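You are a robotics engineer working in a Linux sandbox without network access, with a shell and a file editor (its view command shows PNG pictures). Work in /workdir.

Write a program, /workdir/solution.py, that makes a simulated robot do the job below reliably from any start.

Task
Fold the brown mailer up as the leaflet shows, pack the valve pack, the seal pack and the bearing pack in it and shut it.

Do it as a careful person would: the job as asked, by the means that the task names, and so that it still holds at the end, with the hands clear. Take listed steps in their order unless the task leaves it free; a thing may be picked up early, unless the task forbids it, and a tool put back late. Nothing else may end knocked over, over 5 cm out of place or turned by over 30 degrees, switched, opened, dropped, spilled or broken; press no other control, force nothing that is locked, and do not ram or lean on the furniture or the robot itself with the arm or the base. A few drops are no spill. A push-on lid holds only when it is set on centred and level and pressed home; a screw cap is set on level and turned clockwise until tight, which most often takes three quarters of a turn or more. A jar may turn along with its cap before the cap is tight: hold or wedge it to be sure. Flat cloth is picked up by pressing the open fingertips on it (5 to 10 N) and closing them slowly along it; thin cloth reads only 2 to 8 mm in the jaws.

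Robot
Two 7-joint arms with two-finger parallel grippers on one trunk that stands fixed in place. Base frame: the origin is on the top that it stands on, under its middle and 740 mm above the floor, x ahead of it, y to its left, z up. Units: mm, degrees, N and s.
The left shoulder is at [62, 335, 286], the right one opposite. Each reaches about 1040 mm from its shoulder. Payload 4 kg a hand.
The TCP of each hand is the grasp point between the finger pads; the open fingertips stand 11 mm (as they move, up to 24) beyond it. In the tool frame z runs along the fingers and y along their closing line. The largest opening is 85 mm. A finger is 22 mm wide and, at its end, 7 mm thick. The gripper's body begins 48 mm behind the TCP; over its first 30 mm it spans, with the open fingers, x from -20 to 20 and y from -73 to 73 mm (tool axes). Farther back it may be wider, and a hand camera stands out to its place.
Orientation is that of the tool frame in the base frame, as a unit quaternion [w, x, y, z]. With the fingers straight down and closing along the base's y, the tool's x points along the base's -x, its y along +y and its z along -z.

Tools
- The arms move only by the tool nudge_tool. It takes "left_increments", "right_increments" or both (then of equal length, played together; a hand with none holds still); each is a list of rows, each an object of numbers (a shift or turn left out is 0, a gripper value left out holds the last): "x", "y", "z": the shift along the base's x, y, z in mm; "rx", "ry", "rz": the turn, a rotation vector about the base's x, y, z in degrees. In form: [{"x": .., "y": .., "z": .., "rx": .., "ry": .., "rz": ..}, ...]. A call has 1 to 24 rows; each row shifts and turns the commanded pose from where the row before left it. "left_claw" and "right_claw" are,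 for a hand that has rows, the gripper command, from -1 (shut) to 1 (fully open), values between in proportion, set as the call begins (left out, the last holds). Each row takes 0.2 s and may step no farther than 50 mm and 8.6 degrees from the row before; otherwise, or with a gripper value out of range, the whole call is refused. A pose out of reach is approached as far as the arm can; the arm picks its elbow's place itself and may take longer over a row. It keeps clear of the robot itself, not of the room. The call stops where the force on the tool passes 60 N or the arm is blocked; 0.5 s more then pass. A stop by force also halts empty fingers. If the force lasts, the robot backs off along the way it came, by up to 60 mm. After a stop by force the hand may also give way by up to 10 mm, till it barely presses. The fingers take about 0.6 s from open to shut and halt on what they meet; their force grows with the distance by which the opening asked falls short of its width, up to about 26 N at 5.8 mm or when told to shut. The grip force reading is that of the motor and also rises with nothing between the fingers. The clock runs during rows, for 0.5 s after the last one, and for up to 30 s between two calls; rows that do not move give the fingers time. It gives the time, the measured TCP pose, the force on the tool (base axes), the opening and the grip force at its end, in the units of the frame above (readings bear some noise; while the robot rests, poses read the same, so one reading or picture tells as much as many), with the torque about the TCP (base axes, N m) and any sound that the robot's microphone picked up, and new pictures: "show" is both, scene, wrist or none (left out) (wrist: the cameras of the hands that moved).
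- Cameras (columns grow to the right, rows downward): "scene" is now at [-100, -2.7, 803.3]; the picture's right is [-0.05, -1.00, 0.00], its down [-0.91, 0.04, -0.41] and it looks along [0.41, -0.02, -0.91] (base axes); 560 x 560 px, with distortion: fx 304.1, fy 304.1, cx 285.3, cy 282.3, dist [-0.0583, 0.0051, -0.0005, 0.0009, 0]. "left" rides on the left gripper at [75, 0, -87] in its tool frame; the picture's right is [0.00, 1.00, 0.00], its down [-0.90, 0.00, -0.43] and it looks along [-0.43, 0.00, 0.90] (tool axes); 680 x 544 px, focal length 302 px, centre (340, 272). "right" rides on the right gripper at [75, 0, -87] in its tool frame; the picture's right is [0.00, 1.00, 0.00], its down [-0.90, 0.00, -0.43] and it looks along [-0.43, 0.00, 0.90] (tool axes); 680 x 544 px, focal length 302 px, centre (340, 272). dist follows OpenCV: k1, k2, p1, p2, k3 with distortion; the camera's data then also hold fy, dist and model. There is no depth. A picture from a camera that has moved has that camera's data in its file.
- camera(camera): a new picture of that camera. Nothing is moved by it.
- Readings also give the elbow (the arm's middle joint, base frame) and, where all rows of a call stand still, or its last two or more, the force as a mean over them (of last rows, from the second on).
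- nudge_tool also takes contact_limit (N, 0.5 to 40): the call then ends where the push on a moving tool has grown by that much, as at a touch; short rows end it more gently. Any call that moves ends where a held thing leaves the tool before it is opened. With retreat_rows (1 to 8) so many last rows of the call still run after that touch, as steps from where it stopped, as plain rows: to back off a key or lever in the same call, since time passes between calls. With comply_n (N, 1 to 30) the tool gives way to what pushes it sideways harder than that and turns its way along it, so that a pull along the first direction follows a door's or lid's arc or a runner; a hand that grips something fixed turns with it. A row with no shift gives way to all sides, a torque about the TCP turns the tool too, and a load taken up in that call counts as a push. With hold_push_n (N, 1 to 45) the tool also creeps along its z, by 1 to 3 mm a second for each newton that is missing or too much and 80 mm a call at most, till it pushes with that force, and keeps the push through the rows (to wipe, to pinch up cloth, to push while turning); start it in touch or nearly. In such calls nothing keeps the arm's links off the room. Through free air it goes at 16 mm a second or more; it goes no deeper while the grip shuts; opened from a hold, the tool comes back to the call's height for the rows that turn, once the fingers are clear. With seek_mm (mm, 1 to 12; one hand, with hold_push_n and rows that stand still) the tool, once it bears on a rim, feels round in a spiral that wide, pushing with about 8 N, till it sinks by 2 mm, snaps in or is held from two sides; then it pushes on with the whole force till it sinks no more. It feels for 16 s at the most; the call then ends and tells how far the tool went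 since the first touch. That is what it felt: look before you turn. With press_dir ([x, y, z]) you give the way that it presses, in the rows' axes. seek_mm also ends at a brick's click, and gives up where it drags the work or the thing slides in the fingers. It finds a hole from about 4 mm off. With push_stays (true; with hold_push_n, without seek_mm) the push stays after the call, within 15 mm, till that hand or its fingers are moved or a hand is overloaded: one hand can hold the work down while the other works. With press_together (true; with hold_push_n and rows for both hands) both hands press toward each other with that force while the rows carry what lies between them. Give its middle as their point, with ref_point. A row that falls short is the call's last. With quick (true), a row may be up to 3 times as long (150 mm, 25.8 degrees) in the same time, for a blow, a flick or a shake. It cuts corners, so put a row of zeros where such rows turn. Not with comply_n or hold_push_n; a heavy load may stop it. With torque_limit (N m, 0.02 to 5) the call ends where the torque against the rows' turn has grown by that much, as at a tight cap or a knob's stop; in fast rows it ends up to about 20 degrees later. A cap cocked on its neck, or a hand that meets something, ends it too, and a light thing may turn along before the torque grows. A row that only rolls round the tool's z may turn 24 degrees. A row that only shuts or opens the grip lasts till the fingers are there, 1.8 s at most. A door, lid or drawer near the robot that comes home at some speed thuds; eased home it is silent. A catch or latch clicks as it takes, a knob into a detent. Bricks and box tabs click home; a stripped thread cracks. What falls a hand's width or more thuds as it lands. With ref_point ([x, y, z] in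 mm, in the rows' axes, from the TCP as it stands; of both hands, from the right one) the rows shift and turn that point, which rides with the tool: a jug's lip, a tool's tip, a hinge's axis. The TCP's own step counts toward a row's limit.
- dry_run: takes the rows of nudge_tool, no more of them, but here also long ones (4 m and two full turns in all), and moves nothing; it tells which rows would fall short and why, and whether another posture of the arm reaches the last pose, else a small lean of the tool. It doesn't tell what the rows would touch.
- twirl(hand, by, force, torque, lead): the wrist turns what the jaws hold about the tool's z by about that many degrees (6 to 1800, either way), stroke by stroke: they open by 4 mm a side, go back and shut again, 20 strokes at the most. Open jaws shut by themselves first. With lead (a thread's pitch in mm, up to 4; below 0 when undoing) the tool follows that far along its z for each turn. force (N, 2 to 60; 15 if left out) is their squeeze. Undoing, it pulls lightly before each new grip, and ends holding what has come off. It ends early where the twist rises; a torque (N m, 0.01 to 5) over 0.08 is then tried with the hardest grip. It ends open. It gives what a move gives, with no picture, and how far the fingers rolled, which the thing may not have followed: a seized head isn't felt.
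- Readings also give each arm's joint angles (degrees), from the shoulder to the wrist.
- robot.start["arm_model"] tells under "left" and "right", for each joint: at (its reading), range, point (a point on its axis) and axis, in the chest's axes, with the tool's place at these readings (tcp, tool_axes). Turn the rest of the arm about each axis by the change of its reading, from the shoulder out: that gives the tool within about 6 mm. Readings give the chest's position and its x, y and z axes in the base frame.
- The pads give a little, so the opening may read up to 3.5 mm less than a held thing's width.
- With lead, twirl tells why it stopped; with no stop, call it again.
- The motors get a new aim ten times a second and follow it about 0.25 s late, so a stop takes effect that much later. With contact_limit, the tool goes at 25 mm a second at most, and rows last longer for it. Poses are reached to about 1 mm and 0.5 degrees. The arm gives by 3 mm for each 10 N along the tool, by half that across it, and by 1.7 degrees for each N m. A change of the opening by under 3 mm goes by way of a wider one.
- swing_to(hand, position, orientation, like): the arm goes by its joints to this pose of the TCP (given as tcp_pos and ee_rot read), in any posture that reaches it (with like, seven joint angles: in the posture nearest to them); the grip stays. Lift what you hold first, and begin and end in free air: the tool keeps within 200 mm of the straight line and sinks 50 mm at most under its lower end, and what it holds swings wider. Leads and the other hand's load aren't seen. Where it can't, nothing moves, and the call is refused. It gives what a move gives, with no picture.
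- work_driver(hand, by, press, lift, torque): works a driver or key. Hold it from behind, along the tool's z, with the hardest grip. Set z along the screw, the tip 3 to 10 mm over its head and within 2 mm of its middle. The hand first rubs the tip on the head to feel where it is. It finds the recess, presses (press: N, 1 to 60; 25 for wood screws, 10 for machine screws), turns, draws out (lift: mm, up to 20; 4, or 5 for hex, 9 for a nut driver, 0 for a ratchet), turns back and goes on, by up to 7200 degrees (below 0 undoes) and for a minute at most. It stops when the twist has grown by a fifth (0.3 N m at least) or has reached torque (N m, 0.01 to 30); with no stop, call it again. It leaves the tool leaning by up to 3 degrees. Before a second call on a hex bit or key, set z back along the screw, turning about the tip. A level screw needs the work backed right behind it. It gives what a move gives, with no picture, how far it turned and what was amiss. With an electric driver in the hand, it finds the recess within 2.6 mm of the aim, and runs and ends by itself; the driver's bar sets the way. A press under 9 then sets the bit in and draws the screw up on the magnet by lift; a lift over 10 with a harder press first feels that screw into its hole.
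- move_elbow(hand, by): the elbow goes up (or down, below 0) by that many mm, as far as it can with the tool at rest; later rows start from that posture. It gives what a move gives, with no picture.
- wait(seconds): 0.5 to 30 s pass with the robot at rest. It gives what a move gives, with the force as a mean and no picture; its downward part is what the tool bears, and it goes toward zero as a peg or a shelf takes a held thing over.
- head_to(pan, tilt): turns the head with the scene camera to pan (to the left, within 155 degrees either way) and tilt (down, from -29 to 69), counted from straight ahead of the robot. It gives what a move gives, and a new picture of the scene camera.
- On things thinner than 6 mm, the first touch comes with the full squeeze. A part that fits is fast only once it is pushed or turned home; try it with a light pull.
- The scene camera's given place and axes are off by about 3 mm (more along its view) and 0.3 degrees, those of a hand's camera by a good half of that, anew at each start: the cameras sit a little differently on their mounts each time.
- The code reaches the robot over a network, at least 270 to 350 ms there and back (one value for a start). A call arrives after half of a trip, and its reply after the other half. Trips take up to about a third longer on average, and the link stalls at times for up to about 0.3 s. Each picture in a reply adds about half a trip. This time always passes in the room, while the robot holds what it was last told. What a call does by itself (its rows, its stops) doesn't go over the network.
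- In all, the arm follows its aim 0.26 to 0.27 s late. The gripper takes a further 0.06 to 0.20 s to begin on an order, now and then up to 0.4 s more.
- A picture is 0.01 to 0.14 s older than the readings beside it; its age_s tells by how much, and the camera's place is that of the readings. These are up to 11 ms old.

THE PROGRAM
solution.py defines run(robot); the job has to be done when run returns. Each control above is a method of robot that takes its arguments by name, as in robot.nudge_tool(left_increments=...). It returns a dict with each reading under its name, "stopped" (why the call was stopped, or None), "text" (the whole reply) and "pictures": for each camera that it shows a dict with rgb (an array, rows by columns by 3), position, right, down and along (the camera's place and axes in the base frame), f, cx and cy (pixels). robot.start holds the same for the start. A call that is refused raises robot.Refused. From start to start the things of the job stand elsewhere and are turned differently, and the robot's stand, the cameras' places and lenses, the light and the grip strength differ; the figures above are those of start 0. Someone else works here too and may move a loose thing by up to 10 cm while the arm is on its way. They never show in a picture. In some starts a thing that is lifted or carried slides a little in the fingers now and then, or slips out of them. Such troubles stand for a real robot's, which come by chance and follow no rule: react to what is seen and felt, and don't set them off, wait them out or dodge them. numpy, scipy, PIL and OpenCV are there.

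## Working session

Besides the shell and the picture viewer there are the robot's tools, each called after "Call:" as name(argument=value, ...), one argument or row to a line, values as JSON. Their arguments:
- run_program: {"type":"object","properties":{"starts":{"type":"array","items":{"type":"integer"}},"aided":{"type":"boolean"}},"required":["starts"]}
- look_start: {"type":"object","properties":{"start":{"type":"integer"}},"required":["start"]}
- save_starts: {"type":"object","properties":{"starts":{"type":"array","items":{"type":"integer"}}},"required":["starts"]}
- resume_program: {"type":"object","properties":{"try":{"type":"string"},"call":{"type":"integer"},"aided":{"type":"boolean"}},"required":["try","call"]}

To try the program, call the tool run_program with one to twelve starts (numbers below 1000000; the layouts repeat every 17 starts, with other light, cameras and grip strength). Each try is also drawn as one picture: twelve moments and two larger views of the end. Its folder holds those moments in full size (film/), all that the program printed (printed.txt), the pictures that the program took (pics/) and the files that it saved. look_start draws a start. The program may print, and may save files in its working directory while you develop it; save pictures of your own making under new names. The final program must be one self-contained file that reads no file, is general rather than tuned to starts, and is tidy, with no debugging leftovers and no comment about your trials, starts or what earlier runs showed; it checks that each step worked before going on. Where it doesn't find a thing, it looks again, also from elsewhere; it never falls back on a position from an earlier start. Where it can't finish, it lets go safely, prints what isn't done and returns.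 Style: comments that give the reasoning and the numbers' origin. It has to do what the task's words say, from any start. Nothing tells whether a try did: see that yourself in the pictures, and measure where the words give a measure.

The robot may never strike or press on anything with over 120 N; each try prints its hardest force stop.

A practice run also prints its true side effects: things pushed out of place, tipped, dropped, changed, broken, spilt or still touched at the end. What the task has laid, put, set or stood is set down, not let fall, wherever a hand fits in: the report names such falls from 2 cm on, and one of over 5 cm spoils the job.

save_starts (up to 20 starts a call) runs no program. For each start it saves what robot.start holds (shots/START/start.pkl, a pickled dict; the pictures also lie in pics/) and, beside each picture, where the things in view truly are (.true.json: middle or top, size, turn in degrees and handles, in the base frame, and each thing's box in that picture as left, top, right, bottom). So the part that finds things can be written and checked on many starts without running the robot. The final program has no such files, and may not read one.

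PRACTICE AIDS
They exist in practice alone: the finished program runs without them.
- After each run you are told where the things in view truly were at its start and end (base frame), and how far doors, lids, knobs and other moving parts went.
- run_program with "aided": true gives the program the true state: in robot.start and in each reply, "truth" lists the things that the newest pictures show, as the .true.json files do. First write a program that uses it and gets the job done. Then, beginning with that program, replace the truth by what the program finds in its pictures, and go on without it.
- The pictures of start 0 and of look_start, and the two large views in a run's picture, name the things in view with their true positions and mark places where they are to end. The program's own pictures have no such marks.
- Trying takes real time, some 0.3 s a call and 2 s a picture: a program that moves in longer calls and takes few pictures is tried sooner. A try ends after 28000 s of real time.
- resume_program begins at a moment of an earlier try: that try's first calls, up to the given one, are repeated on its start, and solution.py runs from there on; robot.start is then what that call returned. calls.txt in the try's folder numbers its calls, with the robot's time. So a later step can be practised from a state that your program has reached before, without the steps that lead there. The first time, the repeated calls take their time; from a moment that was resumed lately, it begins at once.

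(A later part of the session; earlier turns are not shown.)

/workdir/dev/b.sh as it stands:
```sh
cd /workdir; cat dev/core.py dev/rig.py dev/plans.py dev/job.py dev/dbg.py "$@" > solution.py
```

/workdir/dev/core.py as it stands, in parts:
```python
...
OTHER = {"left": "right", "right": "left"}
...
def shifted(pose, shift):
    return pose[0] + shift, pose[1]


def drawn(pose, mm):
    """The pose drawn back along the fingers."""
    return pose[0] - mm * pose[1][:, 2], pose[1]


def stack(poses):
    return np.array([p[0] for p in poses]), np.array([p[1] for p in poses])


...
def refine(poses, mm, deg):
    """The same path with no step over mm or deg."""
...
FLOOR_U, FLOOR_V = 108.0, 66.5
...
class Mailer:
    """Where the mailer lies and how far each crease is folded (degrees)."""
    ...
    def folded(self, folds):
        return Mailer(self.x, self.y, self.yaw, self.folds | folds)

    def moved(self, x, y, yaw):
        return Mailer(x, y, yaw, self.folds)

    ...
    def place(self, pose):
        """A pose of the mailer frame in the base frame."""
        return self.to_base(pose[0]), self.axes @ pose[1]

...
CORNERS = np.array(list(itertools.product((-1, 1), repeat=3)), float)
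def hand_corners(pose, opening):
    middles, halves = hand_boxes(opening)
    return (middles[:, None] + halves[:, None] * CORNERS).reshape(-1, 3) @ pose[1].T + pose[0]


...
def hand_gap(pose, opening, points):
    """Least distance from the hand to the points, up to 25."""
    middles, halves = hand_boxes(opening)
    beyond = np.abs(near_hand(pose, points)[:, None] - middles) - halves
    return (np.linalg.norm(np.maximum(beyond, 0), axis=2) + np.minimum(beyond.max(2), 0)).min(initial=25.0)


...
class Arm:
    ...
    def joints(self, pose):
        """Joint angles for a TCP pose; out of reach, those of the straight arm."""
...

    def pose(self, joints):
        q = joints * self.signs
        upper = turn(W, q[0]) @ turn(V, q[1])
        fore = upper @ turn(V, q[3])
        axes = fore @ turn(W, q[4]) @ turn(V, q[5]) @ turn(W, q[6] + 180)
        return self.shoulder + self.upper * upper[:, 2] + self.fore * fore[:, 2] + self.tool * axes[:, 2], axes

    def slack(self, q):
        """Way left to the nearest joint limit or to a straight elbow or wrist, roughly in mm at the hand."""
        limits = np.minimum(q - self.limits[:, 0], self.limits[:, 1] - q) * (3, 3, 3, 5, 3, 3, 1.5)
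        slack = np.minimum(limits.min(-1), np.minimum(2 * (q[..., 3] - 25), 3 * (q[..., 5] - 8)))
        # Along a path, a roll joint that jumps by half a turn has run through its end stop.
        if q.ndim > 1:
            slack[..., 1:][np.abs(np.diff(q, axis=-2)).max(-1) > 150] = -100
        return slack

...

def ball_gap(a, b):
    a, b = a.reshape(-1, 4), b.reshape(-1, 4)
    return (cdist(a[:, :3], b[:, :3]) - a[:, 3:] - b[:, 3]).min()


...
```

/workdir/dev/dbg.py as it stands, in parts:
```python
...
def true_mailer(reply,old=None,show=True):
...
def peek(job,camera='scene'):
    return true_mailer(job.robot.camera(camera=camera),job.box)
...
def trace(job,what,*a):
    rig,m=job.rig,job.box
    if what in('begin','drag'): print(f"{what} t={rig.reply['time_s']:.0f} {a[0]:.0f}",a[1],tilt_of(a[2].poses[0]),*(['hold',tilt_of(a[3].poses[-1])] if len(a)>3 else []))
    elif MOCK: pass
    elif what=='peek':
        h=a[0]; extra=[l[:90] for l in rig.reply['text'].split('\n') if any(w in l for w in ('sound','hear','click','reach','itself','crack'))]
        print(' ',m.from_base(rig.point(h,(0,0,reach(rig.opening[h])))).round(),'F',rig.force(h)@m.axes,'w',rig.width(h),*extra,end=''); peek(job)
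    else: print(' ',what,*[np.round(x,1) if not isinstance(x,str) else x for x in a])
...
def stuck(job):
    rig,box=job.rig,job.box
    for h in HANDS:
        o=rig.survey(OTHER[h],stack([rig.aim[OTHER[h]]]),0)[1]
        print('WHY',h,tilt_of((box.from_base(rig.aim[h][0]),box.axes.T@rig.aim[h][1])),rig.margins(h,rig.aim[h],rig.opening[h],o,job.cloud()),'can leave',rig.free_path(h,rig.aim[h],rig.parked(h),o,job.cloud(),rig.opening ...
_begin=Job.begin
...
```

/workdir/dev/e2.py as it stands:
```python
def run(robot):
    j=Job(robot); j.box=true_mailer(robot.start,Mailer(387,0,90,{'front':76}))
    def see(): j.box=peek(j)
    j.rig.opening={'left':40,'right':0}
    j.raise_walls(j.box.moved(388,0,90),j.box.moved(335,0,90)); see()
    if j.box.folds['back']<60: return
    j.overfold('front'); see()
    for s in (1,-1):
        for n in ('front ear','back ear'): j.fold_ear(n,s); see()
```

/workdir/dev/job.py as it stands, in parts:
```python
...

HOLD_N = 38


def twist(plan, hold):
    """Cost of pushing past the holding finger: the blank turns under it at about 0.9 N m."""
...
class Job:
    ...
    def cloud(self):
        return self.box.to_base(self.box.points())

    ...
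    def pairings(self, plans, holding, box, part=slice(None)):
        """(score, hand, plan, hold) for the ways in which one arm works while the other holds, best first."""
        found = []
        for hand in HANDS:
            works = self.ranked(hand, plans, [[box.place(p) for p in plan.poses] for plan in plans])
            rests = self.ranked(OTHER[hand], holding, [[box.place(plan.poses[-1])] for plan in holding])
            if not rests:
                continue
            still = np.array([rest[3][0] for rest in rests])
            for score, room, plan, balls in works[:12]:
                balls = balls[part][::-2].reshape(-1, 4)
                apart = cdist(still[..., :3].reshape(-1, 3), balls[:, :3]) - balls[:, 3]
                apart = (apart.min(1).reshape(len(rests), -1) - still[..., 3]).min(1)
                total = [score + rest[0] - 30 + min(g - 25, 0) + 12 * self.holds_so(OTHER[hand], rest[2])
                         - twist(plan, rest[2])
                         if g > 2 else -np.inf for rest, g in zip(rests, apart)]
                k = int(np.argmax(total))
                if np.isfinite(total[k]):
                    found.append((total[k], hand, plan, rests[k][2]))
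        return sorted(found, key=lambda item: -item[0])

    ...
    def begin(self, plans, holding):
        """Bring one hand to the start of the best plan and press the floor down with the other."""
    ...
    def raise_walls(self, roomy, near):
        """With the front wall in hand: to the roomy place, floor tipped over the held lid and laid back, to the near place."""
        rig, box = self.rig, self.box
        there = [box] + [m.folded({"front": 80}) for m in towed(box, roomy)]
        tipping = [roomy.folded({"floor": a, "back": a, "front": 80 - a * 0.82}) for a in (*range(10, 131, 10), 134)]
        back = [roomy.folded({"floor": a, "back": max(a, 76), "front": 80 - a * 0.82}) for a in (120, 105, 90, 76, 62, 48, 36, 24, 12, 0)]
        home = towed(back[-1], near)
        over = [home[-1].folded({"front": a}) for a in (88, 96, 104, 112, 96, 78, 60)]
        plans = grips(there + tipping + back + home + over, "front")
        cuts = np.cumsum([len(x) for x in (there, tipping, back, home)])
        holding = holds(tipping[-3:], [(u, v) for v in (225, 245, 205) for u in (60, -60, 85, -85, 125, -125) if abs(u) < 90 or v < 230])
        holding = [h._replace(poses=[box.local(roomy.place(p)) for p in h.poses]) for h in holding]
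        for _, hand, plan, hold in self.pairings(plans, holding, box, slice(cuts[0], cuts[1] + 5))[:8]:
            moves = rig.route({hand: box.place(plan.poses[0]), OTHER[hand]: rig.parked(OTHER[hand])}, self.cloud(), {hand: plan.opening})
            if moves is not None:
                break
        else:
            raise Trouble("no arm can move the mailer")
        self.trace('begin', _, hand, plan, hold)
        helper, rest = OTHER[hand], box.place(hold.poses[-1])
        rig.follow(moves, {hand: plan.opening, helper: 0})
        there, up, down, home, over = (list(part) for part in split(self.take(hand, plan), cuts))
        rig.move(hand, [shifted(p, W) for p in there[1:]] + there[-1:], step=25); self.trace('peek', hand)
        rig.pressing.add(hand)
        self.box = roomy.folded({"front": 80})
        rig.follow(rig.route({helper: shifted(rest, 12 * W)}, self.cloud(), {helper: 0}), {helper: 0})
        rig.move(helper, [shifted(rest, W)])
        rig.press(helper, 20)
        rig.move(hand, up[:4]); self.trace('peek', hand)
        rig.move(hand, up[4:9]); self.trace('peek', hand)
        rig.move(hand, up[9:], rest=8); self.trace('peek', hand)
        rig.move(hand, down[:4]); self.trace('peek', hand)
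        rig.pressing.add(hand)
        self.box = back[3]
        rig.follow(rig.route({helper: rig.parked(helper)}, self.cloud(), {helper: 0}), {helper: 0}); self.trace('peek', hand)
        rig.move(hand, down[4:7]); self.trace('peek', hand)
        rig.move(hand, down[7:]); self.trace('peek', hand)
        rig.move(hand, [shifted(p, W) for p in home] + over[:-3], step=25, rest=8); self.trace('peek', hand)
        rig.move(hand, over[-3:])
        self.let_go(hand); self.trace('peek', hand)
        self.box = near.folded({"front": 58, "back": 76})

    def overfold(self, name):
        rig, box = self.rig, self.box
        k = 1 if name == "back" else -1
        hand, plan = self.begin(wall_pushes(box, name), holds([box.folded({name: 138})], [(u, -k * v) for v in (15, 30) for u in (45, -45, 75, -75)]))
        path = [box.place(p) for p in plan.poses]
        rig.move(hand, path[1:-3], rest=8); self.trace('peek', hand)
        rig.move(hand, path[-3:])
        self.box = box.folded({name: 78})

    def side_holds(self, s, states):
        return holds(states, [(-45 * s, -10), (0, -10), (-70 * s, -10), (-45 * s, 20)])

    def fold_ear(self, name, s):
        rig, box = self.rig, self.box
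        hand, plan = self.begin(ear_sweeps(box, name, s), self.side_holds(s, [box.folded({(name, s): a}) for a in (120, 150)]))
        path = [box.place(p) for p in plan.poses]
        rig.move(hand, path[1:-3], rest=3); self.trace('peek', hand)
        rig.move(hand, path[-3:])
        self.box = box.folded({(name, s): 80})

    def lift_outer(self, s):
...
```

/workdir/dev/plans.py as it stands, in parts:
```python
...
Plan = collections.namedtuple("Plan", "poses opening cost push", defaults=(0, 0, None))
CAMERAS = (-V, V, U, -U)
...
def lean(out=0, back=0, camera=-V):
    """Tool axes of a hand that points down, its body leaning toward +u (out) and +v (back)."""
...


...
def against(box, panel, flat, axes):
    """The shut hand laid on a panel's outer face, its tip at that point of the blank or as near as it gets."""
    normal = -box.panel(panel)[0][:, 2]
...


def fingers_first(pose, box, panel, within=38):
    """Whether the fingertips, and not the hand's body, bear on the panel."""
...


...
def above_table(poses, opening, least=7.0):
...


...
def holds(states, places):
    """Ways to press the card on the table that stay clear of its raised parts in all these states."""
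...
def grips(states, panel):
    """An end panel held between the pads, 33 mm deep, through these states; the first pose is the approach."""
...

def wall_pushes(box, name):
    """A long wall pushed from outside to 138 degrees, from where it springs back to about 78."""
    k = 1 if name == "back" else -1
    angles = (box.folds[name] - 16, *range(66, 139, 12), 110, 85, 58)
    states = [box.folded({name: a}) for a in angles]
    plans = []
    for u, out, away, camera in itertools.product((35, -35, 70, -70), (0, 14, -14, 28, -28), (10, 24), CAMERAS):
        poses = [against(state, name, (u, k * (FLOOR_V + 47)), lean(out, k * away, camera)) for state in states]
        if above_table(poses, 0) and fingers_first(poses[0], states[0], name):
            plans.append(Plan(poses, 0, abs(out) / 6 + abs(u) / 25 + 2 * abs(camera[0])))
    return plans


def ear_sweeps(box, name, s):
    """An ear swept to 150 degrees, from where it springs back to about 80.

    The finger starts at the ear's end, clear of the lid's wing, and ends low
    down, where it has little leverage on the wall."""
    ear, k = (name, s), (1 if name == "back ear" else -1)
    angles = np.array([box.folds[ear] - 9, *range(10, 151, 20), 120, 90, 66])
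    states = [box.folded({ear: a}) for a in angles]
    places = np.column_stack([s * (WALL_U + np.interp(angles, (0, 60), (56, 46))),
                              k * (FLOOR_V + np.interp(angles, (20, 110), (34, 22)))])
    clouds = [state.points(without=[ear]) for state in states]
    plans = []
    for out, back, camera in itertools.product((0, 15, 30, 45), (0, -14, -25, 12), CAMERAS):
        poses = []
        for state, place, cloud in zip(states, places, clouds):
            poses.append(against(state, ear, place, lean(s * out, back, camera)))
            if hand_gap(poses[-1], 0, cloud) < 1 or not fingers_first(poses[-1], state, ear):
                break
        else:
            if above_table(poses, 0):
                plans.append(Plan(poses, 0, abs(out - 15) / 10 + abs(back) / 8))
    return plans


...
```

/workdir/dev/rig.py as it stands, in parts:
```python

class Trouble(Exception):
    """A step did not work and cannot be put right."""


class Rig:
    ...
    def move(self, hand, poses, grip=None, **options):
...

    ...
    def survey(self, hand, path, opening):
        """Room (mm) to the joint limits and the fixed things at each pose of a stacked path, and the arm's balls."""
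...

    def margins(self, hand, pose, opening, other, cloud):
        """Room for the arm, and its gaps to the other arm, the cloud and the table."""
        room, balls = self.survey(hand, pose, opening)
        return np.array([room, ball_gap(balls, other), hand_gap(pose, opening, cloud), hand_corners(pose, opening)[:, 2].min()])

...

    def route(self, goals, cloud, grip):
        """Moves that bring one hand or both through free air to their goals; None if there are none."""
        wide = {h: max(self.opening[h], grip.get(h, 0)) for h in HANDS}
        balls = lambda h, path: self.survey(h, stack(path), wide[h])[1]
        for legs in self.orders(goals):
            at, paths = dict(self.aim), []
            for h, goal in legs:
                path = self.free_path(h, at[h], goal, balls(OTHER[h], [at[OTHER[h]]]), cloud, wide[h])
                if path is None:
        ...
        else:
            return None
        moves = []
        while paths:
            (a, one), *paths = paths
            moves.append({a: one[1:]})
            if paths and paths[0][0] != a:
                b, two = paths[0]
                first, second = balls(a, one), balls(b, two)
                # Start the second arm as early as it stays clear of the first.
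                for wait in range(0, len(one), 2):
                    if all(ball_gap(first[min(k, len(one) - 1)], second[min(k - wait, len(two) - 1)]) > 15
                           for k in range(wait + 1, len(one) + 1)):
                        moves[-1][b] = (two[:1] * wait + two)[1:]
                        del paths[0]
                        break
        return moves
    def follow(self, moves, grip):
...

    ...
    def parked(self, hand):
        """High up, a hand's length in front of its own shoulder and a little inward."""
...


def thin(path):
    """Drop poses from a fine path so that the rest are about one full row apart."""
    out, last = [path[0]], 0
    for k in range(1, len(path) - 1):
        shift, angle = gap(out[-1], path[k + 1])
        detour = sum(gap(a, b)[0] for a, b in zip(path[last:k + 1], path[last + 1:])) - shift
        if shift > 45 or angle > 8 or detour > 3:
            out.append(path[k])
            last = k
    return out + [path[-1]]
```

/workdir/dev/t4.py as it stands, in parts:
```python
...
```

```bash
cd /workdir
python3 - <<'E'
p='dev/plans.py'; s=open(p).read()
a=s.index('def wall_pushes'); b=s.index('def ear_sweeps')
s=s[:a]+'''def wall_pushes(box):
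    """The front wall pushed from outside to 146 degrees, from where it springs back to about 80."""
    states = [box.folded({"front": a}) for a in (box.folds["front"], *range(62, 147, 12), 115, 92, 76)]
    plans = []
    for u, out, back, camera in itertools.product((35, -35, 70, -70), (0, 14, -14, 28, -28), (-10, -24), CAMERAS):
        poses = [against(state, "front", (u, -FLOOR_V - 47), lean(out, back, camera)) for state in states]
        if above_table(poses, 0) and fingers_first(poses[0], states[0], "front"):
            poses = [shifted(poses[0], -20 * V), *poses, shifted(poses[-1], -25 * V)]
            plans.append(Plan(poses, 0, abs(out) / 6 + abs(u) / 25 + 2 * abs(camera[0])))
    return plans


'''+s[b:]
open(p,'w').write(s)
p='dev/job.py'; s=open(p).read()
a=s.index('        tipping = [roomy'); b=s.index('        home = towed')
s=s[:a]+'''        tipping = [roomy.folded({"floor": a, "back": a, "front": 80 - a * 0.84}) for a in range(10, 121, 10)]
        back = [roomy.folded({"floor": a, "back": max(a, 76), "front": 80 - a * 0.84}) for a in (130, 140, 150, 135, 120, 105, 90, 76, 62, 48, 36, 24, 12, 0)]
'''+s[b:]
s=s.replace('slice(cuts[0], cuts[1] + 5)','slice(cuts[0], cuts[1] + 1)')
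a=s.index("        rig.move(hand, up[:4])"); b=s.index("        rig.move(hand, [shifted(p, W) for p in home]")
s=s[:a]+'''        rig.move(hand, up); self.trace('peek', hand)
        rig.pressing.add(hand)
        self.box = tipping[-1]
        rig.follow(rig.route({helper: rig.parked(helper)}, self.cloud(), {helper: 0}), {helper: 0}); self.trace('peek', hand)
        rig.move(hand, down[:3], rest=18); self.trace('peek', hand)
        rig.move(hand, down[3:7]); self.trace('peek', hand)
        rig.move(hand, down[7:]); self.trace('peek', hand)
'''+s[b:]
a=s.index('    def overfold'); b=s.index('    def side_holds')
s=s[:a]+'''    def overfold(self):
        rig, box = self.rig, self.box
        hand, plan = self.begin(wall_pushes(box), holds([box.folded({"front": 146})], [(u, v) for v in (15, 30) for u in (45, -45, 75, -75)]))
        path = [box.place(p) for p in plan.poses]
        rig.move(hand, path[1:-4], rest=12); self.trace('peek', hand)
        rig.move(hand, path[-4:])
        self.box = box.folded({"front": 80})

'''+s[b:]
open(p,'w').write(s)
open('dev/e2.py','w').write('''def run(robot):
    j=Job(robot); j.box=true_mailer(robot.start,Mailer(387,0,90,{'front':76}))
    def see(): j.box=peek(j)
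    j.rig.opening={'left':40,'right':0}
    j.raise_walls(j.box.moved(388,0,90),j.box.moved(335,0,90)); see()
    if j.box.folds['back']<60: return
    j.overfold(); see()
    for s in (1,-1):
        for n in ('front ear','back ear'): j.fold_ear(n,s); see()
    j.lift_outer(-1); see()
''')
E
sh dev/b.sh dev/e2.py; python3 dev/mock.py 12 2>&1 | grep -v '^ '
```

```text
begin t=0 20 left lean(-0,-14,-u)@[ 30. -86.  79.] hold lean(-0,12,+u)@[ 85. 244.   5.]
Traceback (most recent call last):
TypeError: 'NoneType' object is not iterable
```

```bash
cd /workdir; python3 dev/mock.py 12 2>&1 | tail -8;  python3 dev/t4.py "
box=Mailer(388,0,90,{'front':76}); roomy=box
tipping = [roomy.folded({'floor': a, 'back': a, 'front': 80 - a * 0.84}) for a in range(10, 121, 10)]
P=grips([box]+tipping,'front')
H=holds(tipping[-3:], [(u, v) for v in (225, 245, 205) for u in (60, -60, 85, -85, 125, -125) if abs(u) < 90 or v < 230])
j.box=box
for x in j.pairings(P,H,box)[:10]: print(round(x[0]),x[1],tilt_of(x[2].poses[1]),tilt_of(x[3].poses[-1]))
"
```

```text
    ~~~~~~~~~~~~~^^^^^^^^^^^^^^^^^^^^^^^^^^^^^^^^^^^^^^^^^^^^^
  File "solution.py", line 888, in raise_walls
    rig.follow(rig.route({helper: rig.parked(helper)}, self.cloud(), {helper: 0}), {helper: 0}); self.trace('peek', hand)
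    ~~~~~~~~~~^^^^^^^^^^^^^^^^^^^^^^^^^^^^^^^^^^^^^^^^^^^^^^^^^^^^^^^^^^^^^^^^^^^^^^^^^^^^^^^^^
  File "solution.py", line 506, in follow
    for paths in moves:
                 ^^^^^
TypeError: 'NoneType' object is not iterable
20 left lean(-0,-14,-u)@[ 30. -74.  31.] lean(-0,12,+u)@[ 85. 245.   5.]
19 right lean(-15,-14,-u)@[-30. -74.  31.] lean(-0,-12,+v)@[ 85. 245.   5.]
19 left lean(-0,-14,-u)@[-30. -74.  31.] lean(-0,22,-v)@[ 85. 205.   7.]
18 left lean(15,-14,-u)@[-30. -74.  31.] lean(-0,12,+u)@[ 60. 225.   5.]
18 right lean(-15,-14,-u)@[-65. -74.  31.] lean(-0,-12,+v)@[ 60. 245.   5.]
17 left lean(-0,-14,-u)@[-65. -74.  31.] lean(-0,22,+u)@[ 60. 205.   6.]
17 left lean(15,-14,-u)@[ 30. -74.  31.] lean(-0,12,+u)@[125. 225.   5.]
17 left lean(15,-14,-u)@[-65. -74.  31.] lean(-0,12,-v)@[ 85. 245.   5.]
17 left lean(-15,-14,-u)@[ 30. -74.  31.] lean(-0,22,+u)@[ 60. 205.   6.]
17 left lean(-0,-14,-u)@[ 65. -74.  31.] lean(-0,22,+u)@[125. 205.   6.]
```

```bash
cd /workdir; python3 dev/t4.py "
box=Mailer(388,0,90,{'front':76}); roomy=box
tipping = [roomy.folded({'floor': a, 'back': a, 'front': 80 - a * 0.84}) for a in range(10, 121, 10)]
P=grips([box]+tipping,'front')
H=holds(tipping[-3:], [(u, v) for v in (225, 245, 205) for u in (60, -60, 85, -85, 125, -125) if abs(u) < 90 or v < 230])
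j.box=box; F=j.pairings(P,H,box)[:12]; j.box=tipping[-1]
for sc,h,p,hold in F:
    o=OTHER[h]; rig.aim={h:box.place(p.poses[-1]),o:box.place(hold.poses[-1])}; rig.opening={h:0,o:0}
    B=rig.survey(h,stack([rig.aim[h]]),0)[1]
    t=time.time(); r=rig.free_path(o,rig.aim[o],rig.parked(o),B,j.cloud(),0)
    print(round(sc),h,tilt_of(p.poses[1]),tilt_of(hold.poses[-1]),rig.margins(o,rig.aim[o],0,B,j.cloud()),rig.margins(o,rig.parked(o),0,B,j.cloud()),r and len(r),round(time.time()-t,2))
"
```

```text
20 left lean(-0,-14,-u)@[ 30. -74.  31.] lean(-0,12,+u)@[ 85. 245.   5.] [34.2 35.6  1.9  3.1] [116.9 164.2  25.  306.1] None 0.84
19 right lean(-15,-14,-u)@[-30. -74.  31.] lean(-0,-12,+v)@[ 85. 245.   5.] [35.1 37.6  2.5  3. ] [116.9 235.3  25.  306.1] 36 0.13
19 left lean(-0,-14,-u)@[-30. -74.  31.] lean(-0,22,-v)@[ 85. 205.   7.] [39.2 31.7  3.6  3. ] [116.9 113.8  25.  306.1] None 1.38
18 left lean(15,-14,-u)@[-30. -74.  31.] lean(-0,12,+u)@[ 60. 225.   5.] [31.6 25.9  2.1  3.1] [116.9 151.5  25.  306.1] None 0.99
18 right lean(-15,-14,-u)@[-65. -74.  31.] lean(-0,-12,+v)@[ 60. 245.   5.] [33.2 47.2  2.5  3. ] [116.9 265.5  25.  306.1] 36 0.15
17 left lean(-0,-14,-u)@[-65. -74.  31.] lean(-0,22,+u)@[ 60. 205.   6.] [35.7 26.4  2.4  3.2] [116.9  87.9  25.  306.1] None 0.83
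17 left lean(15,-14,-u)@[ 30. -74.  31.] lean(-0,12,+u)@[125. 225.   5.] [59.6 28.8  1.6  3.1] [116.9 199.8  25.  306.1] None 0.96
17 left lean(15,-14,-u)@[-65. -74.  31.] lean(-0,12,-v)@[ 85. 245.   5.] [34.2 32.9  2.8  3. ] [116.9 121.6  25.  306.1] None 1.01
17 left lean(-15,-14,-u)@[ 30. -74.  31.] lean(-0,22,+u)@[ 60. 205.   6.] [35.7 29.4  2.4  3.2] [116.9 134.5  25.  306.1] None 1.49
17 left lean(-0,-14,-u)@[ 65. -74.  31.] lean(-0,22,+u)@[125. 205.   6.] [34.5 36.9  1.7  3.2] [116.9 195.5  25.  306.1] None 2.02
16 left lean(15,-14,-u)@[ 65. -74.  31.] lean(-0,-12,-u)@[-85. 245.   5.] [36.2 32.   1.8  3.1] [116.9 229.   25.  306.1] 20 0.15
16 right lean(-15,-14,-u)@[ 30. -74.  31.] lean(-0,12,-u)@[-85. 245.   5.] [34.2 40.2  1.9  3.1] [116.9 186.6  25.  306.1] None 0.99
```

```bash
cd /workdir; python3 - <<'E'
p='dev/core.py'; s=open(p).read()
a=s.index('    def pose(self, joints):'); b=s.index('    def slack')
s=s[:a]+'''    def pose(self, joints):
        q = joints * self.signs
        upper = Rotation.from_euler("ZY", q[..., :2], degrees=True).as_matrix()
        fore = Rotation.from_euler("ZY", q[..., :2] + q[..., 2:4] * (0, 1), degrees=True).as_matrix()
        axes = fore @ Rotation.from_euler("ZYZ", q[..., 4:] + (0, 0, 180), degrees=True).as_matrix()
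        return self.shoulder + self.upper * upper[..., 2] + self.fore * fore[..., 2] + self.tool * axes[..., 2], axes

'''+s[b:]
s=s.replace('''def ball_gap(a, b):
    a, b = a.reshape(-1, 4), b.reshape(-1, 4)
    return (cdist(a[:, :3], b[:, :3]) - a[:, 3:] - b[:, 3]).min()
''','''def ball_gap(arms, other):
    """Gap from each of a stack of ball sets to all the other balls."""
    other = other.reshape(-1, 4)
    apart = (cdist(arms[..., :3].reshape(-1, 3), other[:, :3]) - other[:, 3]).min(1)
    return (apart.reshape(arms.shape[:-1]) - arms[..., 3]).min(-1)
''')
s=s.replace('''    return (middles[:, None] + halves[:, None] * CORNERS).reshape(-1, 3) @ pose[1].T + pose[0]
''','''    corners = (middles[:, None] + halves[:, None] * CORNERS).reshape(-1, 3)
    return corners @ np.swapaxes(pose[1], -1, -2) + pose[0][..., None, :]
''')
open(p,'w').write(s)

p='dev/rig.py'; s=open(p).read()
a=s.index('    def margins'); b=s.index('    def route')
s=s[:a]+'''    def margins(self, hand, path, opening, other, cloud):
        """At each pose of a stacked path: room for the arm, and its gaps to the other arm, the cloud and the table."""
        room, balls = self.survey(hand, path, opening)
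        return np.column_stack([room, ball_gap(balls, other), [hand_gap(pose, opening, cloud) for pose in zip(*path)],
                                hand_corners(path, opening)[..., 2].min(1)])

    def free_path(self, hand, start, goal, other, cloud, opening):
        """A way that clears the card, the room and the other arm; None if none is found."""
        arm, ends = self.arms[hand], stack([start, goal])
        at_ends = self.margins(hand, ends, opening, other, cloud) - 2.5

        def free(path):
            """How many poses in a row are clear. The two ends are given, so less is asked near them."""
            away = np.maximum(cdist(path[0], ends[0]) - 45, 0)
            least = np.minimum((at_ends + 0.15 * away[..., None]).min(1), (10, 15, 15, 35))
            return np.argmin([*(self.margins(hand, path, opening, other, cloud) >= least).all(1), False])

        def way_out(pose, height):
            for mm in (0, 60, 140):
                out = drawn(pose, mm)
                path = refine([pose, out, shifted(out, max(0, height - out[0][2]) * W)], 15, 8)
                if free(stack(path)) == len(path):
                    return path

        def advance(a, b):
            """The clear part of the straight way between two sets of joint angles, and whether that is all of it."""
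            line = np.linspace(a, b, 2 + int(np.abs((b - a) * JOINT_MM).sum() / 25))
            count = 0
            for k in range(0, len(line), 8):
                count += free(arm.pose(line[k:k + 8]))
                if count < min(k + 8, len(line)):
                    break
            return line[:max(count, 1)], count == len(line)

        # As a person would: out, up, across and down.
        for height in (0, 120, 200, 290, 360):
            up, down = way_out(start, height), way_out(goal, height)
            if up and down:
                line, whole = advance(arm.joints(up[-1]), arm.joints(down[-1]))
                if whole:
                    return thin(up + list(zip(*arm.pose(line))) + down[::-1])
        line = detour(*arm.joints(ends), advance)
        return None if line is None else thin([start, *zip(*arm.pose(line)), goal])

'''+s[b:]
s=s.replace('''def thin(path):''','''def detour(start, goal, advance):
    """Joint angles round what is in the way: random trees grow from both ends till they meet, then corners are cut."""
    dice = np.random.default_rng(0)
    trees = [[[start]], [[goal]]]

    def grow(tree, aim):
        way = min(tree, key=lambda way: np.abs((way[-1] - aim) * JOINT_MM).sum())
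        line, whole = advance(way[-1], aim)
        if len(line) > 1:
            tree.append(way + [line[-1]])
        return way + [line[-1]], whole

    for k in range(300):
        own, far = trees[k % 2], trees[1 - k % 2]
        aim = own[dice.integers(len(own))][-1] + dice.normal(size=7) * (10, 8, 0, 12, 15, 15, 20) * dice.uniform(0.3, 2)
        out, _ = grow(own, aim)
        back, whole = grow(far, out[-1])
        if whole:
            corners = (out + back[::-1])[::1 if k % 2 == 0 else -1]
            lines = []
            while len(corners) > 1:
                n = next((n for n in range(len(corners) - 1, 1, -1) if advance(corners[0], corners[n])[1]), 1)
                lines.append(np.linspace(corners[0], corners[n], 30))
                corners = corners[n:]
            return np.vstack(lines)


def thin(path):''')
s=s.replace('''class Trouble(Exception):''','''# Roughly how many mm the hand's farthest part moves for a degree of each joint.
JOINT_MM = np.array([8, 9, 0, 8, 5, 5, 2])


class Trouble(Exception):''')
s=s.replace('''shift > 45 or angle > 8 or detour > 3''','''shift > 45 or angle > 8 or extra > 3''').replace("        detour = sum(gap","        extra = sum(gap")
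s=s.replace("first, second = balls(a, one), balls(b, two)","first, second = balls(a, one), balls(b, two)")
open(p,'w').write(s)
p='dev/job.py'; s=open(p).read()
a=s.index("                balls = balls[part][::-2]"); b=s.index("                total = [")
s=s[:a]+"                apart = ball_gap(still, balls[part][::-2])\n"+s[b:]
open(p,'w').write(s)
p='dev/dbg.py'; s=open(p).read()
s=s.replace("rig.margins(h,rig.aim[h],","rig.margins(h,stack([rig.aim[h]]),")
open(p,'w').write(s)
E
python3 dev/t4.py "
box=Mailer(388,0,90,{'front':76}); roomy=box
tipping = [roomy.folded({'floor': a, 'back': a, 'front': 80 - a * 0.84}) for a in range(10, 121, 10)]
P=grips([box]+tipping,'front')
H=holds(tipping[-3:], [(u, v) for v in (225, 245, 205) for u in (60, -60, 85, -85, 125, -125) if abs(u) < 90 or v < 230])
j.box=box; F=j.pairings(P,H,box)[:12]; j.box=tipping[-1]
for sc,h,p,hold in F:
    o=OTHER[h]; rig.aim={h:box.place(p.poses[-1]),o:box.place(hold.poses[-1])}; rig.opening={h:0,o:0}
    B=rig.survey(h,stack([rig.aim[h]]),0)[1]
    t=time.time(); r=rig.free_path(o,rig.aim[o],rig.parked(o),B,j.cloud(),0)
    print(round(sc),h,tilt_of(p.poses[1]),tilt_of(hold.poses[-1]),r and len(r),round(time.time()-t,2))
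"
```

```text
20 left lean(-0,-14,-u)@[ 30. -74.  31.] lean(-0,12,+u)@[ 85. 245.   5.] None 6.17
19 right lean(-15,-14,-u)@[-30. -74.  31.] lean(-0,-12,+v)@[ 85. 245.   5.] 47 0.11
19 left lean(-0,-14,-u)@[-30. -74.  31.] lean(-0,22,-v)@[ 85. 205.   7.] None 5.14
18 left lean(15,-14,-u)@[-30. -74.  31.] lean(-0,12,+u)@[ 60. 225.   5.] None 5.33
18 right lean(-15,-14,-u)@[-65. -74.  31.] lean(-0,-12,+v)@[ 60. 245.   5.] 48 0.11
17 left lean(-0,-14,-u)@[-65. -74.  31.] lean(-0,22,+u)@[ 60. 205.   6.] None 5.07
17 left lean(15,-14,-u)@[ 30. -74.  31.] lean(-0,12,+u)@[125. 225.   5.] None 6.08
17 left lean(15,-14,-u)@[-65. -74.  31.] lean(-0,12,-v)@[ 85. 245.   5.] None 4.78
17 left lean(-15,-14,-u)@[ 30. -74.  31.] lean(-0,22,+u)@[ 60. 205.   6.] None 4.85
17 left lean(-0,-14,-u)@[ 65. -74.  31.] lean(-0,22,+u)@[125. 205.   6.] None 6.89
16 left lean(15,-14,-u)@[ 65. -74.  31.] lean(-0,-12,-u)@[-85. 245.   5.] 19 0.11
16 right lean(-15,-14,-u)@[ 30. -74.  31.] lean(-0,12,-u)@[-85. 245.   5.] None 4.83
```

```bash
cd /workdir; python3 - <<'E'
p='dev/job.py'; s=open(p).read()
s=s.replace('''                apart = ball_gap(still, balls[part][::-2])
''','''                apart = ball_gap(still, balls[part][::-2])
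                # Crossed wrists can trap each other between the card and the post.
                crossed = (still[:, WRIST, 1] - balls[part][:, WRIST, 1].mean()) * (1 if hand == "left" else -1)
''')
s=s.replace('''- twist(plan, rest[2])
                         if g > 2 else -np.inf for rest, g in zip(rests, apart)]''','''- twist(plan, rest[2]) - max(c + 30, 0) / 6
                         if g > 2 else -np.inf for rest, g, c in zip(rests, apart, crossed)]''')
s=s.replace("HOLD_N = 38\n","HOLD_N = 38\nWRIST = 20\n")
open(p,'w').write(s)
E
sh dev/b.sh dev/e2.py; python3 dev/mock.py 12 2>&1 | grep -v '^ '
```

```text
begin t=0 12 right lean(-0,-14,+u)@[-30. -86.  79.] hold lean(-0,22,+u)@[ 60. 204.   6.]
Traceback (most recent call last):
TypeError: 'NoneType' object is not iterable
```

```bash
cd /workdir; python3 dev/mock.py 12 2>&1 | tail -8 | cut -c1-150; python3 dev/t4.py "
box=Mailer(388,0,90,{'front':76}); roomy=box
tipping = [roomy.folded({'floor': a, 'back': a, 'front': 80 - a * 0.84}) for a in range(10, 121, 10)]
P=grips([box]+tipping,'front')
H=holds(tipping[-3:], [(u, v) for v in (225, 245, 205) for u in (60, -60, 85, -85, 125, -125) if abs(u) < 90 or v < 230])
j.box=box; F=j.pairings(P,H,box)[:8]; j.box=tipping[-1]
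for sc,h,p,hold in F:
    o=OTHER[h]; rig.aim={h:box.place(p.poses[-1]),o:box.place(hold.poses[-1])}; rig.opening={h:0,o:0}
    B=rig.survey(h,stack([rig.aim[h]]),0)[1]
    t=time.time(); r=rig.free_path(o,rig.aim[o],rig.parked(o),B,j.cloud(),0)
    print(round(sc),h,tilt_of(p.poses[1]),tilt_of(hold.poses[-1]),r and len(r),round(time.time()-t,2),rig.margins(o,stack([rig.aim[o],rig.parked(o)]),0,B,j.cloud()).round().tolist())
    a=rig.arms[o]; print(gap(a.pose(a.joints(rig.aim[o])),rig.aim[o]))
"
```

```text
    ~~~~~~~~~~~~~^^^^^^^^^^^^^^^^^^^^^^^^^^^^^^^^^^^^^^^^^^^^^
  File "solution.py", line 927, in raise_walls
    rig.follow(rig.route({helper: rig.parked(helper)}, self.cloud(), {helper: 0}), {helper: 0}); self.trace('peek', hand)
    ~~~~~~~~~~^^^^^^^^^^^^^^^^^^^^^^^^^^^^^^^^^^^^^^^^^^^^^^^^^^^^^^^^^^^^^^^^^^^^^^^^^^^^^^^^^
  File "solution.py", line 517, in follow
    for paths in moves:
                 ^^^^^
TypeError: 'NoneType' object is not iterable
19 right lean(-15,-14,-u)@[-30. -74.  31.] lean(-0,-12,+v)@[ 85. 245.   5.] 47 0.1 [[35.0, 38.0, 2.0, 3.0], [-100.0, 235.0, 25.0, 306.0]]
(np.float64(4.1505975464478055e-13), np.float64(0.0))
18 right lean(-15,-14,-u)@[-65. -74.  31.] lean(-0,-12,+v)@[ 60. 245.   5.] 48 0.1 [[33.0, 47.0, 2.0, 3.0], [-100.0, 266.0, 25.0, 306.0]]
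(np.float64(2.9954664879357066e-13), np.float64(1.7075472925031877e-06))
16 left lean(15,-14,-u)@[ 65. -74.  31.] lean(-0,-12,-u)@[-85. 245.   5.] 19 0.1 [[36.0, 32.0, 2.0, 3.0], [117.0, 229.0, 25.0, 306.0]]
(np.float64(2.1656988244172014e-13), np.float64(0.0))
16 left lean(15,-14,-u)@[ 30. -74.  31.] lean(-0,12,+u)@[ 85. 245.   5.] None 4.37 [[34.0, 26.0, 2.0, 3.0], [117.0, 200.0, 25.0, 306.0]]
(np.float64(2.700997158733033e-13), np.float64(1.7075472925031877e-06))
14 right lean(-15,-14,-u)@[ 30. -74.  31.] lean(-0,22,+u)@[ 60. 205.   6.] None 7.15 [[26.0, 33.0, 2.0, 3.0], [117.0, 187.0, 25.0, 306.0]]
(np.float64(3.262505543591622e-13), np.float64(0.0))
13 left lean(15,-14,-u)@[-30. -74.  31.] lean(-0,12,+u)@[ 60. 225.   5.] None 4.44 [[32.0, 26.0, 2.0, 3.0], [117.0, 152.0, 25.0, 306.0]]
(np.float64(1.640415288849112e-13), np.float64(0.0))
12 right lean(-0,-14,+u)@[-30. -74.  31.] lean(-0,22,+u)@[ 60. 205.   6.] None 6.53 [[26.0, 56.0, 2.0, 3.0], [117.0, 164.0, 25.0, 306.0]]
(np.float64(3.262505543591622e-13), np.float64(0.0))
12 left lean(-0,-14,-u)@[ 65. -74.  31.] lean(-0,22,+u)@[-60. 205.   6.] None 7.92 [[26.0, 41.0, 2.0, 3.0], [117.0, 196.0, 25.0, 306.0]]
(np.float64(2.487153327477236e-13), np.float64(0.0))
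```

```bash
cd /workdir; sed -i 's/        at_ends = self.margins(hand, ends, opening, other, cloud) - 2.5/        at_ends = np.vstack([self.margins(hand, stack([end]), opening, other, cloud) for end in (start, goal)]) - 2.5/' dev/rig.py; python3 dev/t4.py "
box=Mailer(388,0,90,{'front':76}); roomy=box
tipping = [roomy.folded({'floor': a, 'back': a, 'front': 80 - a * 0.84}) for a in range(10, 121, 10)]
P=[p for p in grips([box]+tipping,'front') if tilt_of(p.poses[1]).startswith('lean(-0,-14,+u)@[-30')]
j.box=tipping[-1]; h,o='right','left'
s=box.place(standing((60,205,3),lean(0,22,U)))
B=rig.survey(h,stack([box.place(P[0].poses[-1])]),0)[1]
for d in (W,W+V*.5,W+V*.5+U*.3,W-U*.3, W+U*.5):
  print(d); print(rig.margins(o,stack([shifted(s,k*unit(d)) for k in range(0,400,40)]),0,B,j.cloud()).round().T)
"
```

```text
[0. 0. 1.]
[[ 26.  32.  44.  37.  25.  17.  11.   5.   1.  -4.]
 [ 56.  44.  25.   2. -13. -22. -11. -10.  -6.   5.]
 [  2.  25.  25.  25.  25.  25.  25.  25.  25.  25.]
 [  3.  43.  83. 123. 163. 203. 243. 283. 323. 363.]]
[0.  0.5 1. ]
[[ 26.  16.  11.  11.  18.  21.  13.   6.   1.  -4.]
 [ 56.  52.  48.  36.  37.  43.  58.  82. 113. 145.]
 [  2.  25.  25.  25.  25.  25.  25.  25.  25.  25.]
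 [  3.  39.  75. 111. 146. 182. 218. 254. 289. 325.]]
[0.3 0.5 1. ]
[[  26.   16.   11.   12.   19.    3. -100.   13.   28.   43.]
 [  56.   43.   32.   23.    9.   18.   34.   61.   90.  122.]
 [   2.   25.   12.    8.   10.    8.   25.   25.   25.   25.]
 [   3.   38.   72.  107.  141.  176.  211.  245.  280.  314.]]
[-0.3  0.   1. ]
[[ 26.  30.  28.  22.  15.   9.   4.  -1.  -6.  -9.]
 [ 56.  54.  43.  32.  28.  18.  28.  53.  67.  72.]
 [  2.  25.  25.  25.  25.  25.  25.  25.  25.  25.]
 [  3.  42.  80. 118. 156. 195. 233. 271. 310. 348.]]
[0.5 0.  1. ]
[[  26.   32.   43.   29.   12.   -3. -100.   11.   20.   29.]
 [  56.   30.    1.  -25.  -40.  -47.  -38.  -20.  -10.   23.]
 [   2.   20.   -2.   -3.   -2.   15.   25.   25.   25.   25.]
 [   3.   39.   75.  111.  146.  182.  218.  254.  289.  325.]]
```

```bash
cd /workdir; python3 - <<'E'
p='dev/job.py'; s=open(p).read()
s=s.replace("for a in range(10, 121, 10)]","for a in range(10, 91, 10)]")
s=s.replace("(130, 140, 150, 135,","(90, 100, 110, 120, 130, 140, 150, 135,")
s=s.replace("[(u, v) for v in (225, 245, 205) for u in (60, -60, 85, -85, 125, -125) if abs(u) < 90 or v < 230]","[(u, v) for v in (115, 150) for u in (45, -45, 80, -80)]")
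s=s.replace("        rig.move(hand, up); self.trace","        down[:4] = [shifted(p, -2.5 * W) for p in down[:4]]\n        rig.move(hand, up + down[:1]); self.trace")
s=s.replace("rig.move(hand, down[:3], rest=18)","rig.move(hand, down[1:4]); self.trace('peek', hand)\n        rig.move(hand, down[4:7], rest=18)")
s=s.replace("down[3:7]","down[7:11]").replace("down[7:])","down[11:])")
open(p,'w').write(s)
E
sh dev/b.sh dev/e2.py; python3 dev/mock.py 12 2>&1 | grep -v '^ '
```

```text
begin t=0 18 left lean(-0,-14,-u)@[ 30. -86.  79.] hold lean(-0,22,+u)@[-45. 149.   6.]
begin t=47 23 right lean(-0,-24,-v)@[ -70. -124.   33.] hold lean(-0,-0,-u)@[75. 15.  3.]
begin t=60 28 left lean(15,-0,-v)@[158. -96.  31.] hold lean(-0,-0,-v)@[-45. -10.   3.]
begin t=75 37 left lean(32,-21,-v)@[156. 114.  25.] hold lean(-0,-0,-v)@[-45. -10.   3.]
begin t=82 27 right lean(-15,-0,-u)@[-158.  -98.   30.] hold lean(-0,-0,-v)@[ 45. -10.   3.]
begin t=97 36 right lean(-32,-21,+v)@[-156.  114.   25.] hold lean(-0,-0,-v)@[ 45. -10.   3.]
begin t=110 38 right lean(-0,-15,-u)@[-250.    7.    3.] hold lean(-0,-0,-v)@[ 45. -10.   3.]
begin t=124 11 right lean(-38,-30,-v)@[-221.  -25.   60.] hold lean(22,-0,+u)@[ 45. -10.   7.]
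start 12 sim 143 calls 63 pics 7 cpu 24.7
```

Call:
resume_program(
  try="019_start12",
  call=23,
  aided=true,
)

```text
start 12: the program crashed; ended at 75 s after 12 calls; force stops 0; side effects: spares mailer front is still touched; spares mailer back is still touched; picture: runs/026_start12/film.png
truly, at the start (base frame, mm): brown mailer middle [265.0, -62.0, 2.0], turned 105.0 degrees; valve pack middle [279.0, -392.0, 10.0], turned 102.0 degrees; brown mailer inside top [262.0, -63.0, 3.0], turned 105.0 degrees; seal pack middle [171.0, -310.0, 9.0], turned 112.0 degrees; bearing pack middle [71.0, 183.0, 9.0], turned 96.0 degrees; brown mailer left inner wall middle [320.0, -264.0, 2.0], turned to 0.0 degrees (shut 90.0, open 0.0); brown mailer front wall middle [360.0, -36.0, 2.0], turned to 0.0 degrees (shut 90.0, open 0.0); brown mailer left front ear middle [394.0, -167.0, 2.0], turned to -0.0 degrees (shut 90.0, open 0.0); brown mailer left wall top middle [311.0, -231.0, 2.0], turned to 0.0 degrees (shut 90.0, open 0.0); brown mailer left outer wall middle [302.0, -197.0, 2.0], turned to 0.0 degrees (shut 90.0, open 0.0); brown mailer right front ear middle [324.0, 93.0, 2.0], turned to -0.0 degrees (shut 90.0, open 0.0); brown mailer left back ear middle [207.0, -217.0, 2.0], turned to 0.0 degrees (shut 90.0, open 0.0)
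truly, at the end (base frame, mm): brown mailer middle [322.0, 0.0, 68.0], turned 91.0 degrees; valve pack middle [279.0, -392.0, 10.0], turned 102.0 degrees; brown mailer inside top [320.0, 0.0, 64.0], turned 91.0 degrees; seal pack middle [171.0, -310.0, 9.0], turned 112.0 degrees; bearing pack middle [71.0, 183.0, 9.0], turned 96.0 degrees; brown mailer front wall middle [320.0, 0.0, 166.0], turned to 5.7 degrees (shut 90.0, open 0.0); brown mailer back wall middle [289.0, 0.0, 1.0], turned to 89.0 degrees (shut 90.0, open 0.0); brown mailer lid middle [193.0, -1.0, 3.0], turned to 1.0 degrees (shut 90.0, open 0.0); brown mailer left back ear middle [292.0, -135.0, 2.0], turned to 0.5 degrees (shut 90.0, open 0.0); brown mailer right front ear middle [320.0, 135.0, 165.0], turned to -1.0 degrees (shut 90.0, open 0.0); brown mailer left lid wing middle [192.0, -122.0, 3.0], turned to 0.6 degrees (shut 90.0, open 0.0); brown mailer left outer wall middle [323.0, -140.0, 68.0], turned to 0.3 degrees (shut 90.0, open 0.0); brown mailer left wall top middle [323.0, -175.0, 68.0], turned to 0.0 degrees (shut 90.0, open 0.0); brown mailer right outer wall middle [321.0, 140.0, 68.0], turned to 0.0 degrees (shut 90.0, open 0.0); brown mailer left front ear middle [322.0, -135.0, 165.0], turned to -1.0 degrees (shut 90.0, open 0.0); brown mailer tuck flap middle [100.0, -2.0, 4.0], turned to -0.0 degrees (shut 90.0, open 0.0)
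truly, parts that move: brown mailer left inner wall turns from 90 (shut) to 0 (open) degrees: 0 at the start, 0 to 0 on the way, -0 at the end; brown mailer front wall turns from 90 (shut) to 0 (open) degrees: 0 at the start, 0 to 79.3 on the way, 5.7 at the end; brown mailer left front ear turns from 90 (shut) to 0 (open) degrees: -0 at the start, -1 to -0 on the way, -1 at the end; brown mailer left wall top turns from 90 (shut) to 0 (open) degrees: 0 at the start, 0 to 0 on the way, 0 at the end; brown mailer left outer wall turns from 90 (shut) to 0 (open) degrees: 0 at the start, 0 to 0.3 on the way, 0.3 at the end; brown mailer right front ear turns from 90 (shut) to 0 (open) degrees: -0 at the start, -1 to -0 on the way, -1 at the end; brown mailer left back ear turns from 90 (shut) to 0 (open) degrees: 0 at the start, 0 to 0.5 on the way, 0.5 at the end; brown mailer back wall turns from 90 (shut) to 0 (open) degrees: -0.4 at the start, -0.4 to 89 on the way, 89 at the end
   T X=388 Y=1 fe+=-1 fe-=-1 front=76 yaw=90
begin t=50 21 left lean(-0,-14,-u)@[ 30. -86.  79.] hold lean(-0,22,+v)@[-46. 115.   7.]
  [ 30. -74.  30.] F [ 0.1 -0.3 -0.4] w 3.0   T 
  [ 29. -72.  31.] F [-0.2 -0.2  0.2] w 2.5   T Y=0 front=79
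  [ 31.  68. 164.] F [ 0.9 -2.9  6.1] w 3.1   T X=322 back=89 front=6 lid=1 tilt=89 yaw=91
Traceback (most recent call last):
  File "solution.py", line 1034, in run
    j.raise_walls(j.box.moved(388,0,90),j.box.moved(335,0,90)); see()
    ~~~~~~~~~~~~~^^^^^^^^^^^^^^^^^^^^^^^^^^^^^^^^^^^^^^^^^^^^^
  File "solution.py", line 928, in raise_walls
    rig.follow(rig.route({helper: rig.parked(helper)}, self.cloud(), {helper: 0}), {helper: 0}); self.trace('peek', hand)
    ~~~~~~~~~~^^^^^^^^^^^^^^^^^^^^^^^^^^^^^^^^^^^^^^^^^^^^^^^^^^^^^^^^^^^^^^^^^^^^^^^^^^^^^^^^^
  File "solution.py", line 517, in follow
    for paths in moves:
                 ^^^^^
TypeError: 'NoneType' object is not iterable
```

```bash
cd /workdir; python3 dev/t4.py "
box=Mailer(388,0,90,{'front':76}); roomy=box
tipping = [roomy.folded({'floor': a, 'back': a, 'front': 80 - a * 0.84}) for a in range(10, 91, 10)]
P=[p for p in grips([box]+tipping,'front') if tilt_of(p.poses[1]).startswith('lean(-0,-14,-u)@[ 30')]
j.box=tipping[-1]; h,o='left','right'
s=box.place(standing((-46,115,3),lean(0,22,V)))
B=rig.survey(h,stack([box.place(P[0].poses[-1])]),0)[1]
a=rig.arms[o]; print(a.joints(s),a.joints(rig.parked(o)))
for d in (W,W+V*.5,W+V*.5-U*.3,W-U*.3, W-U*.5):
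  print(d); print(rig.margins(o,stack([shifted(s,k*unit(box.axes@d)) for k in range(0,400,40)]),0,B,j.cloud()).round().T[:3])
t=time.time(); r=rig.free_path(o,s,rig.parked(o),B,j.cloud(),0); print(r and len(r),time.time()-t)
"
```

```text
[ 72.8  35.9  -0.  134.8  83.7  21.1  25.2] [ 13.   -5.6   0.  107.5  -0.   78.  -13. ]
[0. 0. 1.]
[[ 39.  47.  62.  82. 101. 122. 121. 116. 111. 107.]
 [ 43.  33.  25.  -3. -10. -34. -14. -22. -25.  -6.]
 [  4.  25.  25.  25.  25.  25.  25.  25.  25.  25.]]
[0.  0.5 1. ]
[[ 39.  47.  57.  68.  62.  48.  33.  19.   5.  -9.]
 [ 43.  46.  42.  42.  49.  52.  68.  94. 117. 130.]
 [  4.  25.  25.  25.  25.  25.  25.  25.  25.  25.]]
[-0.3  0.5  1. ]
[[ 39.  43.  39.  41.  48.  60.  66.  64.  64.  67.]
 [ 43.  53.  56.  53.  63.  69.  86. 111. 135. 155.]
 [  4.  25.  25.  25.  25.  25.  25.  25.  25.  25.]]
[-0.3  0.   1. ]
[[ 39.  44.  48.  54.  64.  78.  97. 107. 100.  94.]
 [ 43.  42.  29.   6.   5.  19.   6.  14.  40.  71.]
 [  4.  25.  25.  25.  25.  25.  25.  25.  25.  25.]]
[-0.5  0.   1. ]
[[ 39.  41.  36.  36.  41.  51.  65.  83.  90.  81.]
 [ 43.  48.  37.  21.  25.  29.  39.  49.  71. 101.]
 [  4.  25.  25.  25.  25.  25.  25.  25.  25.  25.]]
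43 6.450284957885742
```

```bash
cd /workdir; python3 - <<'E'
p='dev/rig.py'; s=open(p).read()
s=s.replace("line = detour(*arm.joints(ends), advance)","line = detour(arm, *arm.joints(ends), advance)").replace("def detour(start, goal, advance)","def detour(arm, start, goal, advance)")
s=s.replace('''        aim = own[dice.integers(len(own))][-1] + dice.normal(size=7) * (10, 8, 0, 12, 15, 15, 20) * dice.uniform(0.3, 2)
        out, _ = grow(own, aim)
        back, whole = grow(far, out[-1])
''','''        place, axes = arm.pose(own[dice.integers(len(own))][-1])
        swivel = Rotation.from_rotvec(dice.normal(0, dice.uniform(0, 0.4), 3)).as_matrix()
        place = place + dice.normal(0, 110, 3) + max(300 - place[2], 0) * W * dice.uniform(0, 1.2)
        count = len(own)
        out, _ = grow(own, arm.joints((place, swivel @ axes)))
        if len(own) == count:
            continue
        back, whole = grow(far, out[-1])
''')
open(p,'w').write(s)
E
cat > dev/t5.py <<'E'
box=Mailer(388,0,90,{'front':76}); roomy=box
for top in (90,120):
  tipping = [roomy.folded({'floor': a, 'back': a, 'front': 80 - a * 0.84}) for a in range(10, top+1, 10)]
  P=grips([box]+tipping,'front')
  H=holds(tipping[-3:], [(u, v) for v in ((115,150) if top==90 else (205,245)) for u in (45,-45,80,-80)])
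  j.box=box; F=j.pairings(P,H,box)[:12]; j.box=tipping[-1]; out=[]
  for sc,h,p,hold in F:
    o=OTHER[h]; rig.aim={h:box.place(p.poses[-1]),o:box.place(hold.poses[-1])}; rig.opening={h:0,o:0}
    B=rig.survey(h,stack([rig.aim[h]]),0)[1]
    t=time.time(); r=rig.free_path(o,rig.aim[o],rig.parked(o),B,j.cloud(),0)
    out.append((r and len(r),round(time.time()-t,1)))
  print(out)
E
python3 dev/t4.py "exec(open('dev/t5.py').read())"
```

```text
[(39, 0.2), (60, 1.2), (37, 1.6), (44, 0.2), (24, 1.2), (61, 2.4), (38, 1.8), (30, 1.0), (26, 2.3), (45, 2.8), (50, 4.3), (43, 2.6)]
[(59, 0.2), (39, 4.6), (66, 0.1), (None, 7.8), (68, 6.1), (None, 6.6), (38, 3.9), (19, 0.1), (71, 4.7), (None, 4.5), (40, 4.5), (42, 5.6)]
```

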